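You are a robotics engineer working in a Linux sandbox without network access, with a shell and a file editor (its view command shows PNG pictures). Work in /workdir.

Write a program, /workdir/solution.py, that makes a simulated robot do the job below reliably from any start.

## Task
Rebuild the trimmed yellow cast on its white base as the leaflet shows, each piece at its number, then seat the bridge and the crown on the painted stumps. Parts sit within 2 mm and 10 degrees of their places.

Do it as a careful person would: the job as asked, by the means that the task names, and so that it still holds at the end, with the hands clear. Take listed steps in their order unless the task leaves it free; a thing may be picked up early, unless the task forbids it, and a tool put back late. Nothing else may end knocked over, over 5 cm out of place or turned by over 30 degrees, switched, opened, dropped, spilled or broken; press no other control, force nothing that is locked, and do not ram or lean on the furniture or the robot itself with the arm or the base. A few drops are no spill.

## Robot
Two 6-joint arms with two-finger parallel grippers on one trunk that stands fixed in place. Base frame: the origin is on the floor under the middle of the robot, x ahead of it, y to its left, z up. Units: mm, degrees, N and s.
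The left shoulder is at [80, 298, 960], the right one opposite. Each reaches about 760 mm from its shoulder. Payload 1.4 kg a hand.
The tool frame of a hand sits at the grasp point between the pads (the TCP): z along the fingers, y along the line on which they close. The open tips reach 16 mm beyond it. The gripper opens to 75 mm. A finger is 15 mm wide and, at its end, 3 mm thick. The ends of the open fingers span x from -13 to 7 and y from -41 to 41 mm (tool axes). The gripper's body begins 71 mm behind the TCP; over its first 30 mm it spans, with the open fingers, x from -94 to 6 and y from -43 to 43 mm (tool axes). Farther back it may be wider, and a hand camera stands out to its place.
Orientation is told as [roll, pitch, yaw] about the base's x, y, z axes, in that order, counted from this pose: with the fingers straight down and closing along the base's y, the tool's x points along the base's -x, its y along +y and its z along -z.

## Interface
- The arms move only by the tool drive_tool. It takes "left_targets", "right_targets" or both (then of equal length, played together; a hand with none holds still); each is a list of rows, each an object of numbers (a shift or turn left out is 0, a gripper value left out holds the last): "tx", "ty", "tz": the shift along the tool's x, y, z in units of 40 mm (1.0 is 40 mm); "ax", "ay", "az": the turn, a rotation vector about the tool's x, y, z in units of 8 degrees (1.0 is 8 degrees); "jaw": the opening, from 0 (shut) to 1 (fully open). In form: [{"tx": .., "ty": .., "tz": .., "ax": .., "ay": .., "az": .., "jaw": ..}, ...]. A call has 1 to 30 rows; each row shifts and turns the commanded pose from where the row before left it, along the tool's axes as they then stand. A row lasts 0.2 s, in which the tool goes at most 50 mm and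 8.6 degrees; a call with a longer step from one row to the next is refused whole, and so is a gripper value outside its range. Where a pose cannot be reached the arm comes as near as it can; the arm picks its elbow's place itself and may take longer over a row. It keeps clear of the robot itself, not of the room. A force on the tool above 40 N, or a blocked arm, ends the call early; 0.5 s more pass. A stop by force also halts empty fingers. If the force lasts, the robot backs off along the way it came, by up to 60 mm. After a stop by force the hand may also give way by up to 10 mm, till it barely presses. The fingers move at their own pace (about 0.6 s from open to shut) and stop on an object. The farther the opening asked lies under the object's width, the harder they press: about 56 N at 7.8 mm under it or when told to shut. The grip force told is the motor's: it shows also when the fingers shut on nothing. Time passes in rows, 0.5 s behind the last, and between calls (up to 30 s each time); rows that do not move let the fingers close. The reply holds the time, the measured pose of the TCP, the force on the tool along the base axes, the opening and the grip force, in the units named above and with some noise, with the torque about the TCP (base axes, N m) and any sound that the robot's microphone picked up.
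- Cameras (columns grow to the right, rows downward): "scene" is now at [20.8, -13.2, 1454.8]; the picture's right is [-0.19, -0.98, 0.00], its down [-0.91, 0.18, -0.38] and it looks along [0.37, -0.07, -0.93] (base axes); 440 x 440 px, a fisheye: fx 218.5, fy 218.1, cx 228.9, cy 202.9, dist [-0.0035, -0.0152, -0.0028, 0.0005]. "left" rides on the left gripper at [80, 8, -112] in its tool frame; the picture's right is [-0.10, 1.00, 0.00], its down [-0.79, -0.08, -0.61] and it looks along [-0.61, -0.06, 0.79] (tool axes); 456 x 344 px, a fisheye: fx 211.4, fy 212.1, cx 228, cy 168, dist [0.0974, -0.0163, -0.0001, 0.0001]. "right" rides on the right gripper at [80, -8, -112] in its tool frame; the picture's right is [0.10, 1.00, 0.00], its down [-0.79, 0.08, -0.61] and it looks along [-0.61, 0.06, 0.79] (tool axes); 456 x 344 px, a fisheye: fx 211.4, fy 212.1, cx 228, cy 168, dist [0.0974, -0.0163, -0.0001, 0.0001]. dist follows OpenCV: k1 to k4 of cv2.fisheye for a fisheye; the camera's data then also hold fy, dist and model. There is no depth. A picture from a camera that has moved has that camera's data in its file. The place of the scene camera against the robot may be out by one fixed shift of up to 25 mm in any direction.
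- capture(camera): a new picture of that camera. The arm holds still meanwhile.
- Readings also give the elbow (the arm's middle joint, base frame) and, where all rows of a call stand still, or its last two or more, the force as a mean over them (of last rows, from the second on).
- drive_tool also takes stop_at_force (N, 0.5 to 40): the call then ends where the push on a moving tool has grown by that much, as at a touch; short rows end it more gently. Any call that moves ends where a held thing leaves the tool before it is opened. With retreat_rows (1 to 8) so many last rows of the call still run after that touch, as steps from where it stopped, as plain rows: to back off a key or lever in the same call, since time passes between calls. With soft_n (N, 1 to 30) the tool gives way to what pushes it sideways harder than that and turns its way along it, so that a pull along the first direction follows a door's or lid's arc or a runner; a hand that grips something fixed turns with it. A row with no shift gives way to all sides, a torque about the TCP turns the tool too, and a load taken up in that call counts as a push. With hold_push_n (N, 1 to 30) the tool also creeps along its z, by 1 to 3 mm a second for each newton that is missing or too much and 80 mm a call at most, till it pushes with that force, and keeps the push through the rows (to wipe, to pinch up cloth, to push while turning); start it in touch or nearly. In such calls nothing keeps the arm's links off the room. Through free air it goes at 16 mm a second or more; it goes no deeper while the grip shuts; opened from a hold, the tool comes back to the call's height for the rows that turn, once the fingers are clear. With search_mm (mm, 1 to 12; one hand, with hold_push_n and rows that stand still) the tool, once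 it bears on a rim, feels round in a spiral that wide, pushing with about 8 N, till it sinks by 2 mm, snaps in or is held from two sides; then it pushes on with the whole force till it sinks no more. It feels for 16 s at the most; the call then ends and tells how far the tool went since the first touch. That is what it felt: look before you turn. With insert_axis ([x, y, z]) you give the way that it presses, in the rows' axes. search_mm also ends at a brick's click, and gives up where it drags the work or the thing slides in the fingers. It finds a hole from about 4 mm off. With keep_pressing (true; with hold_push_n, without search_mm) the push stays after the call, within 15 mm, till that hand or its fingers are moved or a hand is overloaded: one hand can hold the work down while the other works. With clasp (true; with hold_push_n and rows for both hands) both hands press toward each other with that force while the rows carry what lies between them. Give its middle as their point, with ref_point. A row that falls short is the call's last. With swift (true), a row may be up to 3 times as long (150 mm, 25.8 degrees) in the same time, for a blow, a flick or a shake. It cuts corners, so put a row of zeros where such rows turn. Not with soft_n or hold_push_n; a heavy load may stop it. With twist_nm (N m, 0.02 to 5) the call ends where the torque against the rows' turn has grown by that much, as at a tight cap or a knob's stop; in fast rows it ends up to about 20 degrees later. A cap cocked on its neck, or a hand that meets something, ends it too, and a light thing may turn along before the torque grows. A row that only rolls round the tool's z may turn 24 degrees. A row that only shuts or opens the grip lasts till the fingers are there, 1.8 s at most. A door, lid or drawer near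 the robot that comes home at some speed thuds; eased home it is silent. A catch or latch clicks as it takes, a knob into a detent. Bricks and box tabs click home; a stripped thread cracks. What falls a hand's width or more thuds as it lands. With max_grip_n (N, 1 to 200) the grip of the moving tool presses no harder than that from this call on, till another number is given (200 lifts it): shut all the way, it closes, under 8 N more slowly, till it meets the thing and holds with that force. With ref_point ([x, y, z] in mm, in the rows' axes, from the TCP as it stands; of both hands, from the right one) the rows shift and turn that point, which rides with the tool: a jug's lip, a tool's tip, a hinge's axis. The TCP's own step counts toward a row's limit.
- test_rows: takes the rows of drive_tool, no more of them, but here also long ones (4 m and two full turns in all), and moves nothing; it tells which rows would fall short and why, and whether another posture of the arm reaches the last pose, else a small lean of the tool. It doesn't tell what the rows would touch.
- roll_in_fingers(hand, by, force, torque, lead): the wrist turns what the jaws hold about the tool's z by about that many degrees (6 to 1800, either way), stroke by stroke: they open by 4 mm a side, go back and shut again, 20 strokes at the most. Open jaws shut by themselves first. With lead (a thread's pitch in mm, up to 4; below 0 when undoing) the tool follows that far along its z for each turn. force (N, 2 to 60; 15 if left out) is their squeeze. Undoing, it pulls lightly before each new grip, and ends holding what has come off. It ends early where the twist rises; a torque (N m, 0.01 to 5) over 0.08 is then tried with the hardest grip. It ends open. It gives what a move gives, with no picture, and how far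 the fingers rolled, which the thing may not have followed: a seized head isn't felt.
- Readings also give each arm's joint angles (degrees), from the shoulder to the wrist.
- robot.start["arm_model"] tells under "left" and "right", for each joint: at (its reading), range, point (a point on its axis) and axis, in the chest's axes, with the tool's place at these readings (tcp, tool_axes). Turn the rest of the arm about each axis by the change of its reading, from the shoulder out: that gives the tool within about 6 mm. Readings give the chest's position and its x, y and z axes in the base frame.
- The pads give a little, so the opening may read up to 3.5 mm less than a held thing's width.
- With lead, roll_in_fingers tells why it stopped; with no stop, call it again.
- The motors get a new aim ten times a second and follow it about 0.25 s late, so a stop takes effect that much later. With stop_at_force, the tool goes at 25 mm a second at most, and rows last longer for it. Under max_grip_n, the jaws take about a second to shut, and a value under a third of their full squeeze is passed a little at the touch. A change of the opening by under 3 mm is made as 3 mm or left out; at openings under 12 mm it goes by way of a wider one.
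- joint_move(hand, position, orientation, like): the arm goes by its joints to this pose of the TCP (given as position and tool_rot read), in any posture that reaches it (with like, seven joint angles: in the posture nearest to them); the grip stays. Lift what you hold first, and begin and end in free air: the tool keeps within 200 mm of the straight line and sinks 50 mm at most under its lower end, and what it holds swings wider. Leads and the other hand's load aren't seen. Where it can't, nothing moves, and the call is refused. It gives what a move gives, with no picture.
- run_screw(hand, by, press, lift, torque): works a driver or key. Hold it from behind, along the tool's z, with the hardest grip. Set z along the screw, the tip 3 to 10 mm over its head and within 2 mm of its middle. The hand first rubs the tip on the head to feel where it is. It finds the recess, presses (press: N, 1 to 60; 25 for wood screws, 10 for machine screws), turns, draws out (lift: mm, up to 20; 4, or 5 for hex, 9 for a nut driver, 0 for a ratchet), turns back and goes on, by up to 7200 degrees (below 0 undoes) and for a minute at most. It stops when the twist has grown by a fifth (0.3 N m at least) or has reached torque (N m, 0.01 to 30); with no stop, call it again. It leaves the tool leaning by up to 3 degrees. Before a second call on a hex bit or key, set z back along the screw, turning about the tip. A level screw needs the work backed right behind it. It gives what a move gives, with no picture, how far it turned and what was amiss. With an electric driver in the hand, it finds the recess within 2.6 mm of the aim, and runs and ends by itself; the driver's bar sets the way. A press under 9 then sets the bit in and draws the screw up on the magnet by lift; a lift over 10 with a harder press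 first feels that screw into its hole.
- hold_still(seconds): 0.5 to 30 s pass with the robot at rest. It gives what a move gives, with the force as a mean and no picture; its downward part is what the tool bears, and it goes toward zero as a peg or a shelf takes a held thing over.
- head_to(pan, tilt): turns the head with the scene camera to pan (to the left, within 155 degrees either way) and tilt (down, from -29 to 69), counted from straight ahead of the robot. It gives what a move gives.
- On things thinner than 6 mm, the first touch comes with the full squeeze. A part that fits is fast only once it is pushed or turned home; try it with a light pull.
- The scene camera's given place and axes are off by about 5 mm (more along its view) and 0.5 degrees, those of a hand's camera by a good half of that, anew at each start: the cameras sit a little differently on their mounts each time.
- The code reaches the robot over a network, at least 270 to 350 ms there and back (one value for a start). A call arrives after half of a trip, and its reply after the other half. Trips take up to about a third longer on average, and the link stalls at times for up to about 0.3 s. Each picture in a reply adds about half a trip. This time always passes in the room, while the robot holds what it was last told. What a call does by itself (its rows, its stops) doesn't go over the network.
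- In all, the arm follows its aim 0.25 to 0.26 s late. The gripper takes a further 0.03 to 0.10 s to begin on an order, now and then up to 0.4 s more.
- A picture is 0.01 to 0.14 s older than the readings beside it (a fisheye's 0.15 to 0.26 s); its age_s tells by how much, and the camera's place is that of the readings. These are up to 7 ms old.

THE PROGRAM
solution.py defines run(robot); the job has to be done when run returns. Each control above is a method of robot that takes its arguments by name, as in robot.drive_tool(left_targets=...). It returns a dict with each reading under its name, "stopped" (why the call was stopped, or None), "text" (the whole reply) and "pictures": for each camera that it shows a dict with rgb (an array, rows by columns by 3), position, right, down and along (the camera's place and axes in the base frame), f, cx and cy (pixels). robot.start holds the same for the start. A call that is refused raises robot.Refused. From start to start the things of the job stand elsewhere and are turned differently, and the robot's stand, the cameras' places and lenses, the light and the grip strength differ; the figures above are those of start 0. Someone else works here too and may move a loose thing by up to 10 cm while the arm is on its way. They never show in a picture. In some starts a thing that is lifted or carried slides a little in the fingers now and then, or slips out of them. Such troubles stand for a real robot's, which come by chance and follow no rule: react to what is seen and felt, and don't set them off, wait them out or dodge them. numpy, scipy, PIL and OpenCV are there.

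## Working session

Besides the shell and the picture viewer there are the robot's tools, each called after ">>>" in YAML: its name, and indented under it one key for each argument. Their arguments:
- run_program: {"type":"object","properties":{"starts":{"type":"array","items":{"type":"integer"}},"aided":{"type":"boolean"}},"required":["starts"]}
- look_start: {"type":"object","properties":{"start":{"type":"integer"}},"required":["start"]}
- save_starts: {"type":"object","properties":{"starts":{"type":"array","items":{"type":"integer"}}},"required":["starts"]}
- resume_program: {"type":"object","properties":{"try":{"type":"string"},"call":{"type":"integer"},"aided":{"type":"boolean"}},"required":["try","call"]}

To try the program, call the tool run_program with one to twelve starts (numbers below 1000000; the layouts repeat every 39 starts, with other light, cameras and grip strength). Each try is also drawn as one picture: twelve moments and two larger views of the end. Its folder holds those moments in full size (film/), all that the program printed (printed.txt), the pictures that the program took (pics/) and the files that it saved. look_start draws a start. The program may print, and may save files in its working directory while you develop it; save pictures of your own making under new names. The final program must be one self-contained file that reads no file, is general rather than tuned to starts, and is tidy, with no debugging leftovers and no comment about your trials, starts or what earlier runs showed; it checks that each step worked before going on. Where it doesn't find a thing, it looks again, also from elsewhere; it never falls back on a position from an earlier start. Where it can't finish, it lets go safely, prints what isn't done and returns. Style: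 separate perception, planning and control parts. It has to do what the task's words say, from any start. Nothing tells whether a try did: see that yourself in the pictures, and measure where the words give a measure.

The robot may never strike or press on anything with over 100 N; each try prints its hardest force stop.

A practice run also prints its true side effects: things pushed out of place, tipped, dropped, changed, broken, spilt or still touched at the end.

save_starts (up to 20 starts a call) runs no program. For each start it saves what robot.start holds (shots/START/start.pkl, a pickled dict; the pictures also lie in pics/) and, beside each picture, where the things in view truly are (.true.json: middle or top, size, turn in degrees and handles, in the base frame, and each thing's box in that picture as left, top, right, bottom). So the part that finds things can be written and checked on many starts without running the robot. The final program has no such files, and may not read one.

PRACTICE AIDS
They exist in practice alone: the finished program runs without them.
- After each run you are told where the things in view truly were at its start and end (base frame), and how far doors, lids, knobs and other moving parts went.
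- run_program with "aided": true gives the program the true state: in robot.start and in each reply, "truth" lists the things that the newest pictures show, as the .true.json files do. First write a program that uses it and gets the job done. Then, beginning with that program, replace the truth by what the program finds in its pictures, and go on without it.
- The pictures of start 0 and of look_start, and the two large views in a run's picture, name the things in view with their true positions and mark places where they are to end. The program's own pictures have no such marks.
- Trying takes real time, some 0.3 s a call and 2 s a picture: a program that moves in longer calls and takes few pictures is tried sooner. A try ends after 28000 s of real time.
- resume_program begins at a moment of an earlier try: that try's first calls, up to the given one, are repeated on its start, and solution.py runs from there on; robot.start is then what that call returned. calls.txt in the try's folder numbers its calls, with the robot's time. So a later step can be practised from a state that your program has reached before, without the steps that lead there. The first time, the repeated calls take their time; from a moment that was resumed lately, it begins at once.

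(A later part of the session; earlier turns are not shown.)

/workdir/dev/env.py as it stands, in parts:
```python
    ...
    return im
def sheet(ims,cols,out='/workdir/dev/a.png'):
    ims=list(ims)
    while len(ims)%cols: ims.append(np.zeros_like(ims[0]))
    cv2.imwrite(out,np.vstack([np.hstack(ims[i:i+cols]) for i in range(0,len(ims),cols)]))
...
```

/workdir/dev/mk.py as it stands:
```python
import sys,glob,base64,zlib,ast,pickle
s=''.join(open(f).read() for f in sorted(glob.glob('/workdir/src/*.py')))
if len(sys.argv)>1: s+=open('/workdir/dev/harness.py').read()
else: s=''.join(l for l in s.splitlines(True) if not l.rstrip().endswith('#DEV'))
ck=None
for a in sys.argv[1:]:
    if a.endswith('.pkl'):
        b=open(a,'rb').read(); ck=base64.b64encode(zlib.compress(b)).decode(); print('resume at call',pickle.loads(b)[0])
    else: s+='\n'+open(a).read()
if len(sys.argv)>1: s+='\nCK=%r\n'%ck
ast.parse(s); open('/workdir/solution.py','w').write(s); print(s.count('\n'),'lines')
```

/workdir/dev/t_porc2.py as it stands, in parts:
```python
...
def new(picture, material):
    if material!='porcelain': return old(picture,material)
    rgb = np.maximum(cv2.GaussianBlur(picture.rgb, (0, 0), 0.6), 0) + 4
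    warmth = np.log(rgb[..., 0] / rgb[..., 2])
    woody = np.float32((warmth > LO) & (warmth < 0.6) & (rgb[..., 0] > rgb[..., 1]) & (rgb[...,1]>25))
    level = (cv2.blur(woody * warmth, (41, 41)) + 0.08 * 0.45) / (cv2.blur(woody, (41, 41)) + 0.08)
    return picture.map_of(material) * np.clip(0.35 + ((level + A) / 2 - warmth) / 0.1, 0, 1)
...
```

View /workdir/runs/068_start180/film.png

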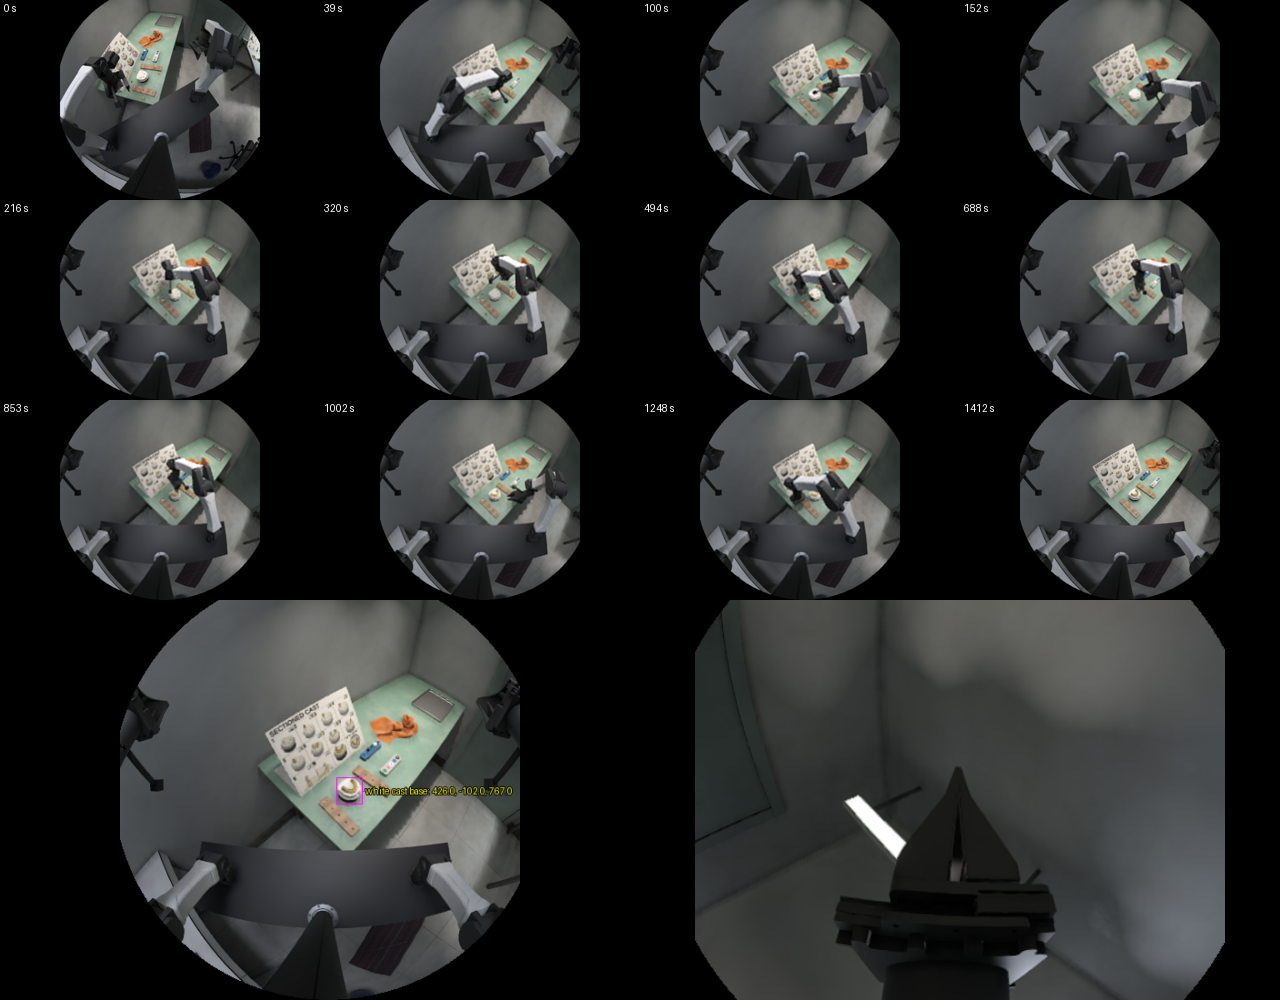

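```bash
cd /workdir; cat dev/t_moved.py | head -12 | cut -c1-220; python dev/mk.py; awk 'length>140' solution.py | wc -l; grep -n "DEV\|say(\|note(\|shot(\|pickle\|open(\|checkpoint\|truth" solution.py | head; python -c "import ast;ast.parse(open('solution.py').read())"; sed -n 1,40p solution.py; ls runs/068_start180/pics | tail -5
```

```text
exec(open("dev/env.py").read())
d='runs/'+sys.argv[1]; lo,hi=int(sys.argv[2]),int(sys.argv[3]); last={}
for e in pickle.load(open(d+'/log.pkl','rb')):
    for t in e.get('truth') or []:
        if 'rack' in t['name']: continue
        c=np.array(t['centre']); n=t['name']
        if lo<=e['call']<=hi and n in last and (np.linalg.norm(c-last[n][1])>6): print(last[n][0],'->',e['call'],n,last[n][1],c,t['yaw'],t['tilt'])
        last[n]=(e['call'],c)
3184 lines
0
import contextlib
import copy
import functools
import itertools
from dataclasses import dataclass, field, replace

import cv2
import numpy as np
from scipy import ndimage
from scipy.optimize import least_squares
from scipy.spatial import ConvexHull, KDTree
from scipy.spatial.transform import Rotation


class Trouble(Exception):
    """A step that did not work."""


class Hopeless(Trouble):
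    """A step that is not worth another try."""


class NoGrip(Trouble):
    """No grip is within reach and clear of the room."""


class Stuck(Trouble):
    """A part does not go into its seat the way it is held."""


class Blocked(Trouble):
    """The arm could not follow its command."""


class BaseMoved(Trouble):
    """The base is not seen where it was."""


# ======================================================================================
# Geometry. A pose is a 4 x 4 matrix; lengths are in mm.
689_right.png
691_right.json
691_right.png
693_right.json
693_right.png
```

>>> run_program:
  starts: [29,30,31,32,33]

```text
start 29: the program ran to its end; ended at 2671 s after 1178 calls; force stops 0; side effects: none; picture: runs/069_start29/film.png
truly, at the start (base frame, mm): white cast base middle [477.0, -23.0, 767.0], turned -51.0 degrees; red die middle [339.0, 70.0, 754.0], turned 66.0 degrees; gap piece middle [392.0, 39.0, 757.0], turned 112.0 degrees; blue die middle [469.0, 167.0, 754.0], turned 162.0 degrees; short front piece middle [410.0, -126.0, 755.0], turned 31.0 degrees; long front piece middle [441.0, -157.0, 755.0], turned 19.0 degrees; green die middle [554.0, -239.0, 754.0], turned -68.0 degrees; molar piece middle [561.0, -68.0, 745.0], turned 109.0 degrees; porcelain bridge middle [446.0, 94.0, 766.0], turned -45.0 degrees; wooden die rack middle [392.0, 39.0, 753.0], turned -45.0 degrees; wooden die rack middle [580.0, -132.0, 753.0], turned -42.0 degrees; bur stand middle [638.0, -236.0, 751.0], turned -45.0 degrees; cast leaflet middle [734.0, 83.0, 873.0], turned -40.0 degrees
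truly, at the end (base frame, mm): white cast base middle [477.0, -23.0, 767.0], turned -51.0 degrees; red die middle [471.0, 5.0, 798.0], turned -136.0 degrees; gap piece middle [464.0, -3.0, 795.0], turned -128.0 degrees; blue die middle [458.0, -10.0, 798.0], turned -119.0 degrees; short front piece middle [455.0, -26.0, 799.0], turned -87.0 degrees; long front piece middle [472.0, -43.0, 799.0], turned -5.0 degrees; green die middle [494.0, -40.0, 798.0], turned 26.0 degrees; molar piece middle [503.0, -35.0, 799.0], turned 33.0 degrees; porcelain bridge middle [465.0, -2.0, 812.0], turned -128.0 degrees; porcelain crown middle [493.0, -40.0, 812.0], turned 26.0 degrees
Trouble: the gap piece does not sit right
Trouble: the long front piece is not where it was
Trouble: the right arm was stopped: stopped in row 28 (right hand): the held thing left the tool; the commanded pose is now the measured one
Trouble: the fingers do not hold the molar piece as meant
Trouble: the molar piece does not go in
Trouble: the molar piece is not where it was
The cast is rebuilt, with the bridge and the crown on it.

start 30: the program ran to its end; ended at 1268 s after 575 calls; force stops 0; side effects: none; picture: runs/069_start30/film.png
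truly, at the start (base frame, mm): white cast base middle [458.0, 125.0, 767.0], turned -66.0 degrees; red die middle [357.0, 28.0, 754.0], turned 79.0 degrees; gap piece middle [344.0, 139.0, 751.0], turned 179.0 degrees; blue die middle [491.0, -88.0, 754.0], turned 154.0 degrees; short front piece middle [315.0, 200.0, 760.0], turned -50.0 degrees; long front piece middle [469.0, -20.0, 760.0], turned -42.0 degrees; green die middle [292.0, 70.0, 754.0], turned 158.0 degrees; porcelain bridge middle [372.0, 250.0, 766.0], turned -50.0 degrees; wooden die rack middle [314.0, 200.0, 753.0], turned -50.0 degrees; cast leaflet middle [633.0, 202.0, 873.0], turned -46.0 degrees; wooden die rack middle [494.0, 7.0, 753.0], turned -42.0 degrees; bur stand middle [568.0, -94.0, 751.0], turned -45.0 degrees
truly, at the end (base frame, mm): white cast base middle [457.0, 125.0, 767.0], turned -66.0 degrees; red die middle [459.0, 154.0, 798.0], turned -152.0 degrees; gap piece middle [450.0, 149.0, 795.0], turned -144.0 degrees; blue die middle [443.0, 142.0, 798.0], turned -133.0 degrees; short front piece middle [436.0, 128.0, 799.0], turned -100.0 degrees; long front piece middle [448.0, 107.0, 799.0], turned -21.0 degrees; green die middle [469.0, 104.0, 798.0], turned 10.0 degrees; molar piece middle [480.0, 107.0, 799.0], turned 16.0 degrees; porcelain bridge middle [451.0, 149.0, 812.0], turned -143.0 degrees; porcelain crown middle [470.0, 105.0, 812.0], turned 10.0 degrees
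The cast is rebuilt, with the bridge and the crown on it.

start 31: the program ran to its end; ended at 1530 s after 687 calls; force stops 0; side effects: none; picture: runs/069_start31/film.png
truly, at the start (base frame, mm): white cast base middle [573.0, 25.0, 767.0], turned -38.0 degrees; red die middle [404.0, 114.0, 754.0], turned -76.0 degrees; gap piece middle [452.0, 18.0, 751.0], turned 161.0 degrees; blue die middle [500.0, -92.0, 754.0], turned -99.0 degrees; short front piece middle [429.0, 74.0, 760.0], turned -45.0 degrees; long front piece middle [575.0, -246.0, 755.0], turned 37.0 degrees; green die middle [425.0, -84.0, 754.0], turned -88.0 degrees; molar piece middle [488.0, -39.0, 745.0], turned 97.0 degrees; porcelain bridge middle [481.0, 129.0, 766.0], turned -45.0 degrees; wooden die rack middle [428.0, 74.0, 753.0], turned -45.0 degrees
truly, at the end (base frame, mm): white cast base middle [573.0, 25.0, 767.0], turned -38.0 degrees; red die middle [560.0, 51.0, 798.0], turned -122.0 degrees; gap piece middle [555.0, 42.0, 795.0], turned -115.0 degrees; blue die middle [553.0, 33.0, 798.0], turned -105.0 degrees; short front piece middle [553.0, 17.0, 799.0], turned -73.0 degrees; long front piece middle [573.0, 4.0, 799.0], turned 8.0 degrees; porcelain bridge middle [557.0, 43.0, 812.0], turned -113.0 degrees; porcelain crown middle [593.0, 12.0, 812.0], turned 38.0 degrees
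Trouble: the crown is not where it was
Trouble: the base is not where it was
The cast is rebuilt, with the bridge and the crown on it.

start 32: the program ran to its end; ended at 2952 s after 1281 calls; force stops 0; side effects: none; picture: runs/069_start32/film.png
truly, at the start (base frame, mm): white cast base middle [435.0, 80.0, 767.0], turned -41.0 degrees; red die middle [471.0, 168.0, 754.0], turned 163.0 degrees; gap piece middle [341.0, -71.0, 751.0], turned -116.0 degrees; short front piece middle [371.0, 7.0, 755.0], turned -127.0 degrees; long front piece middle [514.0, -221.0, 755.0], turned 14.0 degrees; green die middle [563.0, -78.0, 754.0], turned 171.0 degrees; molar piece middle [329.0, -28.0, 745.0], turned 104.0 degrees; porcelain bridge middle [373.0, 175.0, 766.0], turned -43.0 degrees; wooden die rack middle [322.0, 118.0, 753.0], turned -43.0 degrees; cast leaflet middle [640.0, 223.0, 873.0], turned -48.0 degrees; wooden die rack middle [504.0, -68.0, 753.0], turned -45.0 degrees
truly, at the end (base frame, mm): white cast base middle [435.0, 80.0, 767.0], turned -40.0 degrees; red die middle [424.0, 106.0, 798.0], turned -125.0 degrees; gap piece middle [419.0, 98.0, 795.0], turned -116.0 degrees; blue die middle [415.0, 89.0, 798.0], turned -108.0 degrees; short front piece middle [415.0, 73.0, 799.0], turned -76.0 degrees; long front piece middle [435.0, 59.0, 799.0], turned 8.0 degrees; molar piece middle [464.0, 73.0, 799.0], turned 44.0 degrees; porcelain bridge middle [420.0, 98.0, 812.0], turned -118.0 degrees; porcelain crown middle [455.0, 67.0, 812.0], turned 34.0 degrees
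Trouble: the left arm was stopped: stopped in row 5 (left hand): the held thing left the tool; the commanded pose is now the measured one
Trouble: the fingers do not hold the short front piece as meant
Trouble: the right arm was stopped: stopped in row 5 (right hand): the held thing left the tool; the commanded pose is now the measured one
Trouble: the green die is not where it was
Trouble: the green die is not where it was
Trouble: the green die is not where it was
Trouble: the green die is not where it was
The cast is rebuilt, with the bridge and the crown on it.

start 33: the program ran to its end; ended at 1961 s after 829 calls; force stops 0; side effects: none; picture: runs/069_start33/film.png
truly, at the start (base frame, mm): white cast base middle [479.0, 22.0, 767.0], turned 48.0 degrees; red die middle [589.0, 48.0, 754.0], turned 78.0 degrees; gap piece middle [474.0, 250.0, 751.0], turned -126.0 degrees; blue die middle [501.0, -175.0, 754.0], turned 146.0 degrees; short front piece middle [399.0, 112.0, 760.0], turned -49.0 degrees; long front piece middle [440.0, -69.0, 755.0], turned -34.0 degrees; green die middle [388.0, -11.0, 754.0], turned -153.0 degrees; porcelain bridge middle [455.0, 163.0, 766.0], turned -49.0 degrees; wooden die rack middle [398.0, 111.0, 753.0], turned -49.0 degrees; wooden die rack middle [562.0, -60.0, 753.0], turned -45.0 degrees
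truly, at the end (base frame, mm): white cast base middle [479.0, 22.0, 767.0], turned 48.0 degrees; red die middle [451.0, 11.0, 798.0], turned -37.0 degrees; gap piece middle [460.0, 6.0, 795.0], turned -28.0 degrees; blue die middle [469.0, 2.0, 798.0], turned -19.0 degrees; short front piece middle [485.0, 1.0, 799.0], turned 13.0 degrees; long front piece middle [499.0, 21.0, 799.0], turned 95.0 degrees; green die middle [493.0, 42.0, 798.0], turned 125.0 degrees; molar piece middle [486.0, 50.0, 799.0], turned 132.0 degrees; porcelain bridge middle [459.0, 7.0, 812.0], turned -29.0 degrees; porcelain crown middle [492.0, 42.0, 812.0], turned 125.0 degrees
Trouble: the blue die is not where it was
Trouble: the fingers do not hold the molar piece as meant
The cast is rebuilt, with the bridge and the crown on it.
```

```bash
cd /workdir; ls runs/069_start31; cat > dev/t_final.py <<'EOF'
exec(open("dev/env.py").read())
ims=[]
for d in sys.argv[1:]:
    fs=sorted(glob.glob('runs/%s/pics/*_[lr]*.png'%d),key=lambda f:int(f.split('/')[-1].split('_')[0]))[-4:]
    for f in fs:
        im=cv2.imread(f); h=cv2.cvtColor(im,cv2.COLOR_BGR2HSV).astype(int)
        m=(h[...,0]>12)&(h[...,0]<34)&(h[...,1]>60)&(h[...,2]>90); m[:,:120]=0; m[:,340:]=0; m[:20]=0; m[230:]=0
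        n,l,s,c=cv2.connectedComponentsWithStats(cv2.dilate(np.uint8(m),np.ones((7,7))))
        x,y=c[1+s[1:,4].argmax()] if n>1 else (228,130)
        crop=cv2.getRectSubPix(im,(150,110),(float(x),float(y)))[::-1,::-1]
        crop=cv2.resize(crop,(375,275),interpolation=cv2.INTER_CUBIC); crop=np.uint8(np.clip(crop*(240/np.percentile(crop,99)),0,255))
        cv2.putText(crop,d[4:]+' '+f.split('/')[-1][:-4],(3,13),0,.45,(0,0,255),1,cv2.LINE_AA); ims.append(crop)
cv2.imwrite('dev/a.png',np.vstack([np.hstack(ims[i:i+4]) for i in range(0,len(ims),4)]))
EOF
python dev/t_final.py 069_start29 069_start30 069_start31 069_start32 069_start33
```

```text
calls.txt
film
film.png
pics
printed.txt
solution.py
```

View /workdir/dev/a.png

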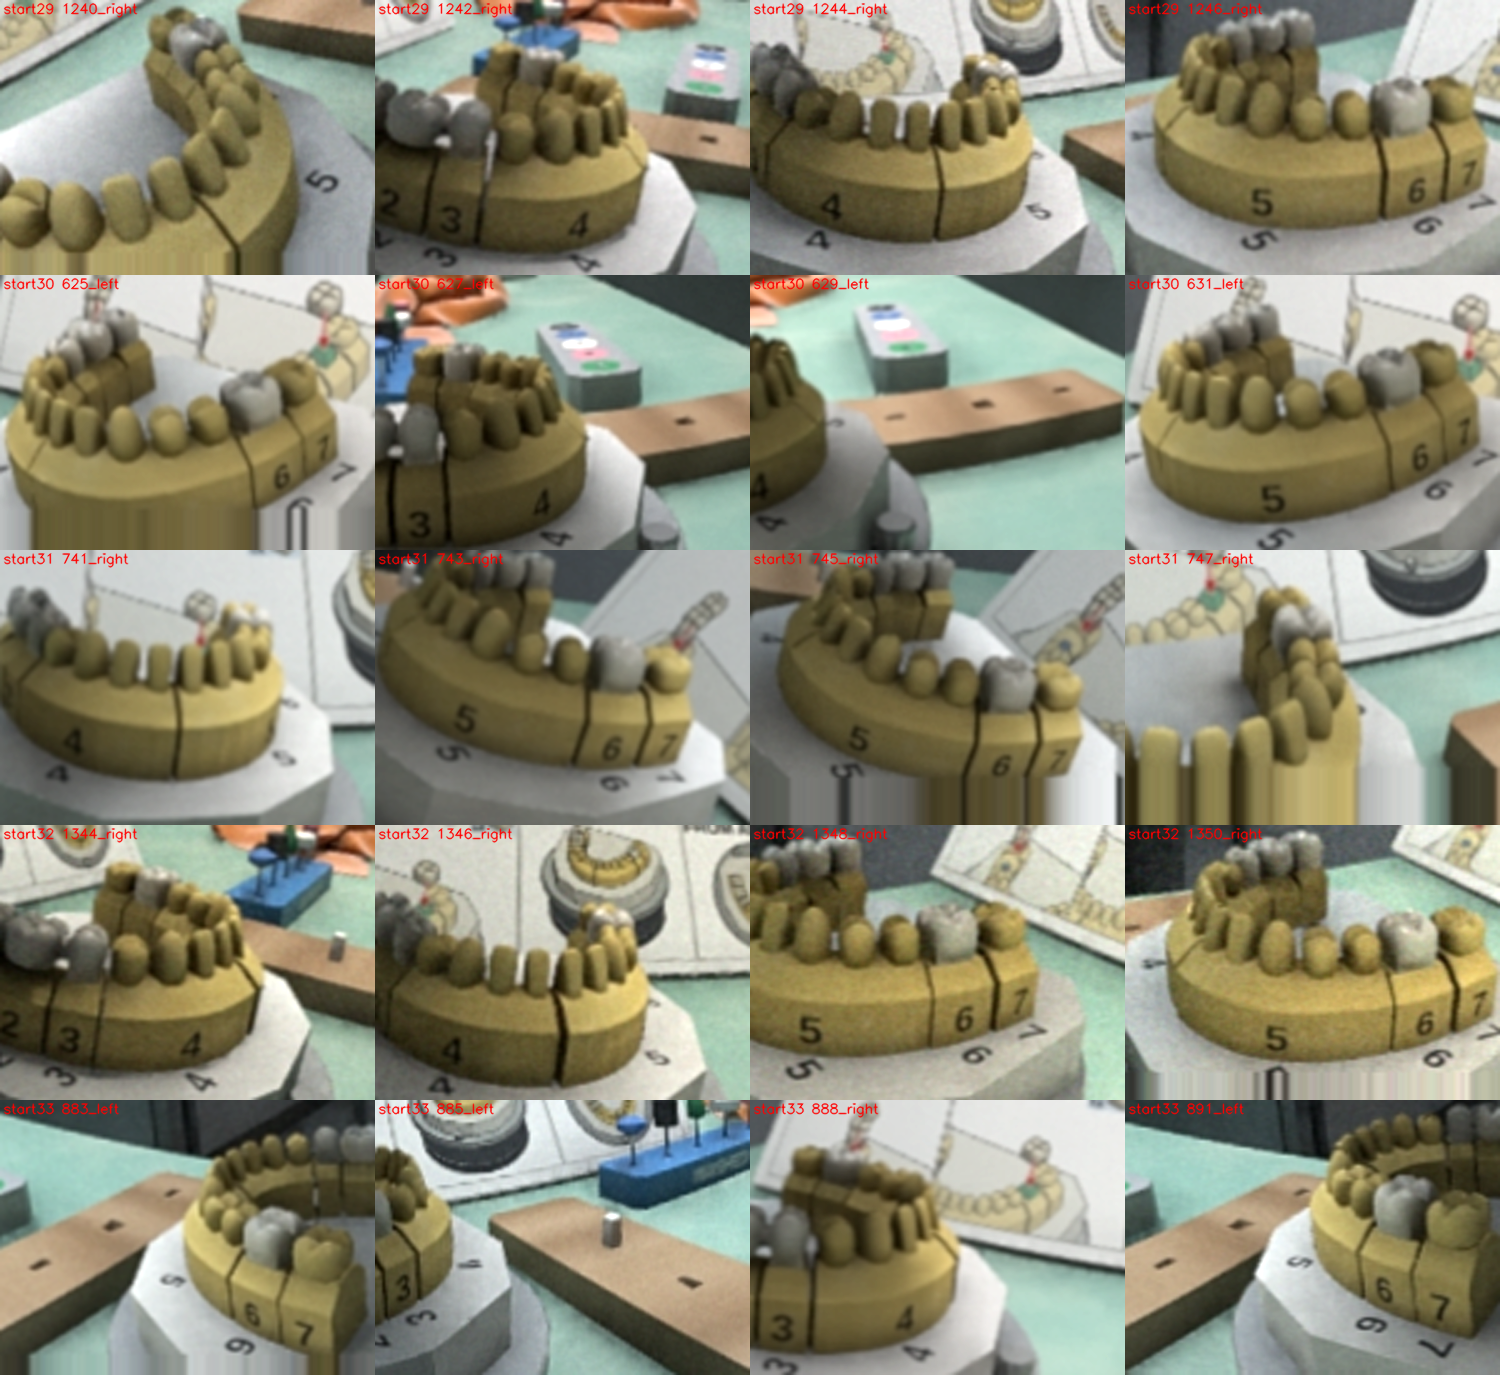

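>>> run_program:
  starts: [34,35,36,37,38]

```text
start 34: the program ran to its end; ended at 1391 s after 615 calls; force stops 0; side effects: none; picture: runs/070_start34/film.png
truly, at the start (base frame, mm): white cast base middle [463.0, 81.0, 767.0], turned -45.0 degrees; red die middle [501.0, 15.0, 754.0], turned 107.0 degrees; gap piece middle [485.0, 198.0, 751.0], turned -36.0 degrees; blue die middle [528.0, 230.0, 754.0], turned 141.0 degrees; short front piece middle [358.0, -7.0, 755.0], turned -125.0 degrees; long front piece middle [545.0, -197.0, 755.0], turned 114.0 degrees; green die middle [442.0, 186.0, 754.0], turned 2.0 degrees; molar piece middle [427.0, -18.0, 745.0], turned 129.0 degrees; porcelain bridge middle [411.0, 233.0, 766.0], turned -47.0 degrees; wooden die rack middle [356.0, 180.0, 753.0], turned -47.0 degrees; cast leaflet middle [679.0, 268.0, 873.0], turned -45.0 degrees
truly, at the end (base frame, mm): white cast base middle [463.0, 81.0, 767.0], turned -45.0 degrees; red die middle [454.0, 109.0, 798.0], turned -130.0 degrees; gap piece middle [448.0, 100.0, 795.0], turned -121.0 degrees; blue die middle [444.0, 92.0, 798.0], turned -112.0 degrees; short front piece middle [442.0, 76.0, 799.0], turned -80.0 degrees; long front piece middle [461.0, 61.0, 799.0], turned 1.0 degrees; molar piece middle [491.0, 72.0, 799.0], turned 44.0 degrees; porcelain bridge middle [449.0, 101.0, 812.0], turned -122.0 degrees; porcelain crown middle [482.0, 67.0, 812.0], turned 29.0 degrees
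The cast is rebuilt, with the bridge and the crown on it.

start 35: the program ran to its end; ended at 2127 s after 899 calls; force stops 0; side effects: none; picture: runs/070_start35/film.png
truly, at the start (base frame, mm): white cast base middle [499.0, 46.0, 767.0], turned -45.0 degrees; red die middle [615.0, 102.0, 754.0], turned -180.0 degrees; gap piece middle [530.0, 149.0, 751.0], turned -168.0 degrees; blue die middle [449.0, -19.0, 754.0], turned -146.0 degrees; short front piece middle [415.0, 86.0, 755.0], turned -138.0 degrees; long front piece middle [578.0, -204.0, 755.0], turned -37.0 degrees; green die middle [363.0, -7.0, 754.0], turned 174.0 degrees; molar piece middle [528.0, -75.0, 760.0], turned -43.0 degrees; porcelain bridge middle [423.0, 175.0, 766.0], turned -43.0 degrees; wooden die rack middle [372.0, 118.0, 753.0], turned -43.0 degrees
truly, at the end (base frame, mm): white cast base middle [498.0, 46.0, 767.0], turned -45.0 degrees; red die middle [489.0, 73.0, 798.0], turned -130.0 degrees; gap piece middle [483.0, 65.0, 795.0], turned -121.0 degrees; blue die middle [479.0, 57.0, 798.0], turned -112.0 degrees; short front piece middle [478.0, 40.0, 799.0], turned -81.0 degrees; long front piece middle [496.0, 25.0, 799.0], turned 1.0 degrees; green die middle [517.0, 30.0, 798.0], turned 31.0 degrees; molar piece middle [526.0, 37.0, 799.0], turned 40.0 degrees; porcelain bridge middle [485.0, 66.0, 812.0], turned -123.0 degrees; porcelain crown middle [517.0, 31.0, 812.0], turned 27.0 degrees
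Trouble: the right arm was stopped: stopped in row 25 (right hand): the held thing left the tool; the commanded pose is now the measured one
Trouble: the crown is not where it was
The cast is rebuilt, with the bridge and the crown on it.

start 36: the program ran to its end; ended at 1705 s after 774 calls; force stops 0; side effects: none; picture: runs/070_start36/film.png
truly, at the start (base frame, mm): white cast base middle [439.0, 33.0, 767.0], turned -51.0 degrees; red die middle [353.0, 189.0, 754.0], turned 144.0 degrees; gap piece middle [303.0, 120.0, 751.0], turned -170.0 degrees; blue die middle [368.0, -91.0, 754.0], turned -87.0 degrees; short front piece middle [335.0, 72.0, 760.0], turned -41.0 degrees; long front piece middle [362.0, -33.0, 755.0], turned 116.0 degrees; molar piece middle [532.0, 91.0, 745.0], turned 125.0 degrees; porcelain bridge middle [383.0, 131.0, 766.0], turned -41.0 degrees; wooden die rack middle [491.0, -60.0, 753.0], turned -45.0 degrees; wooden die rack middle [334.0, 72.0, 753.0], turned -41.0 degrees; bur stand middle [568.0, -165.0, 751.0], turned -45.0 degrees; blue polishing lens middle [615.0, -41.0, 764.0], turned -45.0 degrees; black sanding drum middle [634.0, -61.0, 767.0], turned -45.0 degrees; blue drying rack middle [653.0, -80.0, 749.0], turned -45.0 degrees; cast leaflet middle [642.0, 190.0, 873.0], turned -44.0 degrees
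truly, at the end (base frame, mm): white cast base middle [439.0, 33.0, 767.0], turned -51.0 degrees; red die middle [432.0, 62.0, 798.0], turned -136.0 degrees; gap piece middle [426.0, 54.0, 795.0], turned -131.0 degrees; blue die middle [421.0, 46.0, 798.0], turned -118.0 degrees; short front piece middle [418.0, 30.0, 799.0], turned -87.0 degrees; long front piece middle [435.0, 13.0, 799.0], turned -6.0 degrees; green die middle [456.0, 16.0, 798.0], turned 26.0 degrees; molar piece middle [465.0, 22.0, 799.0], turned 35.0 degrees; porcelain bridge middle [427.0, 54.0, 812.0], turned -127.0 degrees
Trouble: the green die is not where it was
The cast is rebuilt, with the bridge and the crown on it.

start 37: the program ran to its end; ended at 2830 s after 1157 calls; force stops 0; side effects: none; picture: runs/070_start37/film.png
truly, at the start (base frame, mm): white cast base middle [455.0, 74.0, 767.0], turned -43.0 degrees; red die middle [265.0, 87.0, 754.0], turned -168.0 degrees; gap piece middle [359.0, 18.0, 751.0], turned -111.0 degrees; blue die middle [592.0, 135.0, 754.0], turned 116.0 degrees; short front piece middle [373.0, 180.0, 760.0], turned -42.0 degrees; long front piece middle [498.0, -141.0, 755.0], turned -72.0 degrees; green die middle [610.0, 63.0, 754.0], turned 16.0 degrees; molar piece middle [417.0, -18.0, 745.0], turned -119.0 degrees; porcelain bridge middle [423.0, 237.0, 766.0], turned -42.0 degrees; wooden die rack middle [373.0, 179.0, 753.0], turned -42.0 degrees; wooden die rack middle [527.0, -25.0, 753.0], turned -45.0 degrees; cast leaflet middle [719.0, 213.0, 873.0], turned -49.0 degrees
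truly, at the end (base frame, mm): white cast base middle [455.0, 74.0, 767.0], turned -42.0 degrees; red die middle [445.0, 101.0, 798.0], turned -128.0 degrees; gap piece middle [439.0, 92.0, 795.0], turned -119.0 degrees; blue die middle [435.0, 84.0, 798.0], turned -110.0 degrees; short front piece middle [435.0, 67.0, 799.0], turned -78.0 degrees; long front piece middle [392.0, 19.0, 749.0], turned 47.0 degrees; green die middle [610.0, 63.0, 754.0], turned 16.0 degrees; porcelain crown middle [554.0, 2.0, 766.0], turned -45.0 degrees
Trouble: the long front piece is not where it was
Trouble: the fingers do not hold the long front piece as meant
Trouble: the fingers do not hold the long front piece as meant
Trouble: the fingers do not hold the long front piece as meant
Trouble: the fingers do not hold the long front piece as meant
Trouble: the right arm was stopped: stopped in row 6 (right hand): the held thing left the tool; the commanded pose is now the measured one
Trouble: the fingers do not hold the long front piece as meant
Trouble: the right arm was stopped: stopped in row 5 (right hand): the held thing left the tool; the commanded pose is now the measured one
Trouble: the right arm was stopped: stopped in row 2 (right hand): the held thing left the tool; the commanded pose is now the measured one
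Trouble: the right arm was stopped: stopped in row 3 (right hand): the held thing left the tool; the commanded pose is now the measured one
Trouble: the long front piece has left the fingers
Trouble: the fingers do not hold the long front piece as meant
Trouble: the left arm was stopped: stopped in row 7 (left hand): the held thing left the tool; the commanded pose is now the measured one
Trouble: the left arm was stopped: stopped in row 20 (left hand): the held thing left the tool; the commanded pose is now the measured one
Trouble: the long front piece is not where it was
Trouble: the long front piece is not where it was
Trouble: the long front piece is not where it was
Trouble: the long front piece is not where it was
Trouble: the long front piece is not where it was
Given up: the long front piece is not seated (the fingers do not hold the long front piece as meant)
Trouble: the left arm was stopped: stopped in row 6 (left hand): the held thing left the tool; the commanded pose is now the measured one
Not in place: long front piece, green die, molar piece, bridge, crown

start 38: the program ran to its end; ended at 1623 s after 698 calls; force stops 0; side effects: none; picture: runs/070_start38/film.png
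truly, at the start (base frame, mm): white cast base middle [406.0, 62.0, 767.0], turned 47.0 degrees; red die middle [420.0, 217.0, 754.0], turned 161.0 degrees; gap piece middle [351.0, 199.0, 751.0], turned -4.0 degrees; blue die middle [359.0, -24.0, 754.0], turned -109.0 degrees; short front piece middle [323.0, 110.0, 760.0], turned -45.0 degrees; long front piece middle [455.0, -19.0, 755.0], turned -13.0 degrees; green die middle [491.0, 19.0, 754.0], turned -118.0 degrees; molar piece middle [378.0, -93.0, 745.0], turned -11.0 degrees; porcelain bridge middle [375.0, 165.0, 766.0], turned -45.0 degrees; wooden die rack middle [322.0, 110.0, 753.0], turned -45.0 degrees; cast leaflet middle [673.0, 188.0, 873.0], turned -44.0 degrees; wooden die rack middle [518.0, -43.0, 753.0], turned -46.0 degrees; bur stand middle [568.0, -165.0, 751.0], turned -45.0 degrees
truly, at the end (base frame, mm): white cast base middle [406.0, 62.0, 767.0], turned 47.0 degrees; red die middle [379.0, 52.0, 798.0], turned -40.0 degrees; gap piece middle [387.0, 46.0, 795.0], turned -29.0 degrees; blue die middle [396.0, 42.0, 798.0], turned -20.0 degrees; short front piece middle [412.0, 42.0, 799.0], turned 12.0 degrees; long front piece middle [426.0, 61.0, 799.0], turned 92.0 degrees; green die middle [420.0, 82.0, 798.0], turned 125.0 degrees; molar piece middle [414.0, 90.0, 799.0], turned 130.0 degrees; porcelain bridge middle [387.0, 48.0, 812.0], turned -29.0 degrees; porcelain crown middle [420.0, 82.0, 812.0], turned 125.0 degrees
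Trouble: the molar piece is not where it was
Trouble: the molar piece is not where it was
The cast is rebuilt, with the bridge and the crown on it.
```

```bash
cd /workdir; cp solution.py dev/final_070.py; python dev/t_final.py 070_start34 070_start35 070_start36 070_start38; cat > dev/t_meas.py <<'EOF'
import numpy as np
# end truth: base (x,y,yaw); parts x,y,z,yaw in leaflet order, None where not listed
R={29:[(477,-23,-51),(471,5,798,-136),(464,-3,795,-128),(458,-10,798,-119),(455,-26,799,-87),(472,-43,799,-5),(494,-40,798,26),(503,-35,799,33),(465,-2,812,-128),(493,-40,812,26)],
30:[(457,125,-66),(459,154,798,-152),(450,149,795,-144),(443,142,798,-133),(436,128,799,-100),(448,107,799,-21),(469,104,798,10),(480,107,799,16),(451,149,812,-143),(470,105,812,10)],
31:[(573,25,-38),(560,51,798,-122),(555,42,795,-115),(553,33,798,-105),(553,17,799,-73),(573,4,799,8),None,None,(557,43,812,-113),(593,12,812,38)],
32:[(435,80,-40),(424,106,798,-125),(419,98,795,-116),(415,89,798,-108),(415,73,799,-76),(435,59,799,8),None,(464,73,799,44),(420,98,812,-118),(455,67,812,34)],
33:[(479,22,48),(451,11,798,-37),(460,6,795,-28),(469,2,798,-19),(485,1,799,13),(499,21,799,95),(493,42,798,125),(486,50,799,132),(459,7,812,-29),(492,42,812,125)],
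34:[(463,81,-45),(454,109,798,-130),(448,100,795,-121),(444,92,798,-112),(442,76,799,-80),(461,61,799,1),None,(491,72,799,44),(449,101,812,-122),(482,67,812,29)],
35:[(498,46,-45),(489,73,798,-130),(483,65,795,-121),(479,57,798,-112),(478,40,799,-81),(496,25,799,1),(517,30,798,31),(526,37,799,40),(485,66,812,-123),(517,31,812,27)],
36:[(439,33,-51),(432,62,798,-136),(426,54,795,-131),(421,46,798,-118),(418,30,799,-87),(435,13,799,-6),(456,16,798,26),(465,22,799,35),(427,54,812,-127),None],
38:[(406,62,47),(379,52,798,-40),(387,46,795,-29),(396,42,798,-20),(412,42,799,12),(426,61,799,92),(420,82,798,125),(414,90,799,130),(387,48,812,-29),(420,82,812,125)]}
A=np.full((len(R),9,4),np.nan)
for i,(s,r) in enumerate(R.items()):
    x,y,a=r[0]; c,n=np.cos(np.radians(a)),np.sin(np.radians(a))
    for k,p in enumerate(r[1:]):
        if p: dx,dy=p[0]-x,p[1]-y; A[i,k]=(c*dx+n*dy,-n*dx+c*dy,p[2],(p[3]-a+180)%360-180)
M=np.nanmedian(A,0); D=A-M
print(M.round(1))
for s,d in zip(R,D): print(s,'max mm %.1f'%np.nanmax(np.linalg.norm(d[:,:3],axis=1)),'max deg %.0f'%np.nanmax(np.abs(d[:,3])))
EOF
python dev/t_meas.py; head -5 runs/070_start37/calls.txt | cut -c1-200
```

```text
[[-25.7  12.9 798.  -85. ]
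 [-24.5   3.  795.  -76. ]
 [-21.2  -6.  798.  -67. ]
 [-10.9 -18.4 799.  -35. ]
 [ 12.9 -15.7 799.   46. ]
 [ 24.1   2.5 798.   77. ]
 [ 25.9  13.4 799.   84. ]
 [-23.9   4.3 812.  -77. ]
 [ 23.6   3.1 812.   76. ]]
29 max mm 1.5 max deg 1
30 max mm 0.7 max deg 2
31 max mm 1.1 max deg 2
32 max mm 0.9 max deg 2
33 max mm 1.3 max deg 1
34 max mm 0.7 max deg 5
35 max mm 1.0 max deg 4
36 max mm 1.2 max deg 4
38 max mm 0.9 max deg 2
1 0.9 s joint_move
2 5.2 s drive_tool
3 6.2 s joint_move
4 10.5 s drive_tool
5 11.9 s head_to
```

View /workdir/dev/a.png

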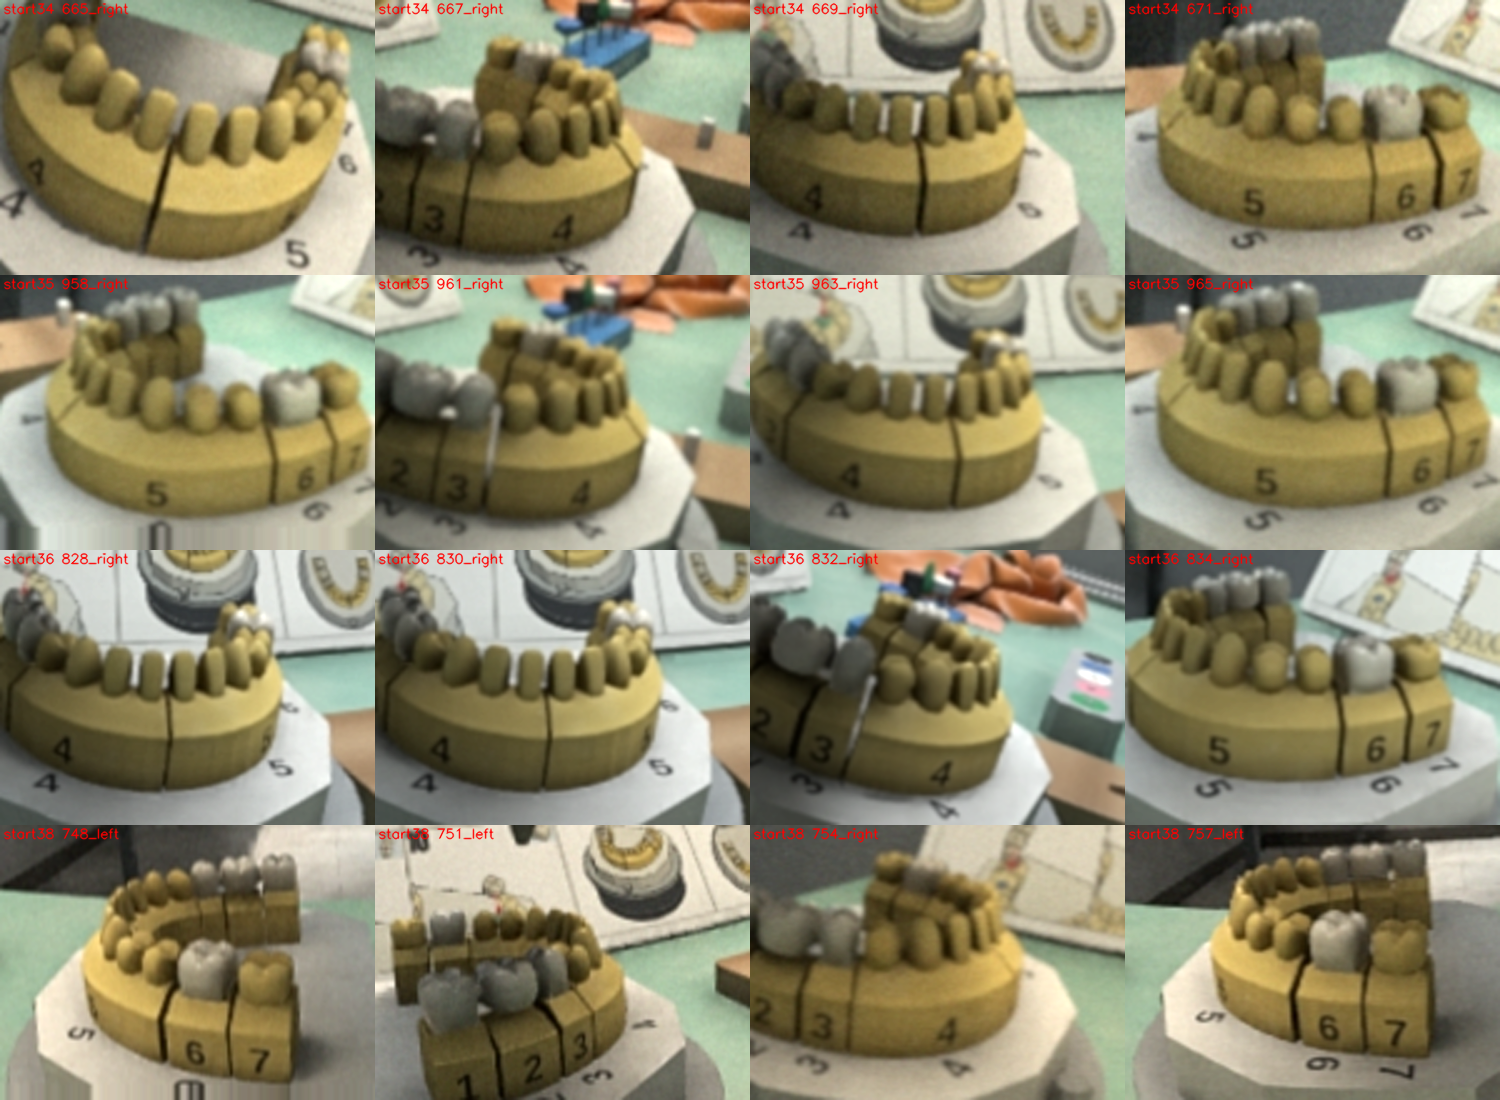

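```bash
cd /workdir; cat dev/t_pics.py | cut -c1-220; awk '{print $4}' runs/070_start37/calls.txt | sort | uniq -c; grep -v "drive_tool$\|capture$\|joint_move$" runs/070_start37/calls.txt | cut -c1-120 | head -20; ls runs/070_start37/pics | wc -l; sed -n 266,297p <(cat src/55_routes.py src/57_grips.py); grep -n "rests\b\|leans" src/20_models.py src/00_geometry.py | cut -c1-200
```

```text
from PIL import Image, ImageDraw
import glob,os,sys
d='runs/'+sys.argv[1]; lo,hi=int(sys.argv[2]),int(sys.argv[3])
fs=sorted(glob.glob(d+'/pics/*.png'),key=lambda f:int(os.path.basename(f).split('_')[0]))[3:]
calls=[int(l.split()[0]) for l in open(d+'/calls.txt') if 'capture' in l]
print(len(fs),len(calls))
sel=[(c,f) for c,f in zip(calls,fs) if lo<=c<=hi][:15]
M=Image.new('RGB',(5*320,((len(sel)+4)//5)*242))
for k,(c,f) in enumerate(sel):
    im=Image.open(f).rotate(180).resize((320,242)); ImageDraw.Draw(im).text((3,3),'%d %s'%(c,os.path.basename(f)),fill=(255,255,0)); M.paste(im,(k%5*320,k//5*242))
M.save('dev/a.png')
    399 capture
    686 drive_tool
      1 head_to
     71 joint_move
5 11.9 s head_to
804
    toward = unit((eyes - middle) * [1, 1, 0])
    reach = (toward @ (corners - middle).T).max(-1, keepdims=True)
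    return np.r_[middle[:2], max(floor, corners[:, 2].min()) + 3] + toward * np.maximum(reach - 7, 0)


def hover_rise(tools, part, pose):
    """How far over its grips of a lying or standing part the open hand is clear of it."""
    return apply(pose, part.hull)[:, 2].max() + 15 - carried(tools, PAD_CORNERS)[..., 2].min(-1)


def lifted(tools, rise):
    tools = np.array(tools)
    tools[..., 2, 3] += rise
    return tools


def squared(held, grip):
    """A part's pose in the tool's frame as flat pads leave it: off the grip that was meant only along them."""
    pad = shift(*PAD_MIDDLE)
    slip = to_twist(inverse(pad) @ held @ grip @ pad) * [1, 0, 1, 0, 1, 0]
    return pad @ from_twist(slip) @ inverse(grip @ pad)


def poised(part, rest):
    """The pose to let a part go at. A curved piece overhangs its peg inward, and would rock over from a lean outward."""
    return rest @ turn("x", -2.0 * (part.wide and part in PIECES and lean(rest) < 1))


def landing_beside(part, seated):
    """A place in the frame of a part's seat where it lands flat, clear of the hole and of its neighbours."""
    if part not in PIECES:
        return np.array([0.0, -2.8])
src/20_models.py:168:    On the bench it stays in its rests; let go in one of its leans, it falls upright.
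src/20_models.py:184:        rests, leans = [pose for pose in resting_poses(self.shape) if lean(pose) > 15], []
src/20_models.py:186:            rests = [pose for pose in rests if lean(pose) > 80 and np.abs(pose[2, :2 - self.wide]).min() < 0.2]
src/20_models.py:187:            leans = [turn(axis, angle) @ self.upright for axis in "xy" for angle in (-27, 27)]
src/20_models.py:188:        self.rests = [self.upright] + rests
src/20_models.py:189:        self.leans = [shift(0, 0, -apply(pose, self.hull)[:, 2].min()) @ pose for pose in leans]
```

```bash
cd /workdir; cat > dev/t_pics2.py <<'EOF'
from PIL import Image, ImageDraw
import glob,os,sys
d='runs/'+sys.argv[1]; lo,hi,step=int(sys.argv[2]),int(sys.argv[3]),int(sys.argv[4])
fs=sorted(glob.glob(d+'/pics/*.png'),key=lambda f:int(os.path.basename(f).split('_')[0]))[3:]
calls=[int(l.split()[0]) for l in open(d+'/calls.txt') if 'capture' in l]
sel=[(c,f) for c,f in zip(calls,fs) if lo<=c<=hi][::step][:48]
M=Image.new('RGB',(8*200,((len(sel)+7)//8)*200))
for k,(c,f) in enumerate(sel):
    im=Image.open(f).crop((158,55,298,195)).rotate(180).resize((200,200),Image.BICUBIC); ImageDraw.Draw(im).text((3,3),'%d %s'%(c,os.path.basename(f)[-8:-4]),fill=(255,0,0)); M.paste(im,(k%8*200,k//8*200))
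M.save('dev/a.png')
EOF
python dev/t_pics2.py 070_start37 300 520 2
```

```text
(no output)
```

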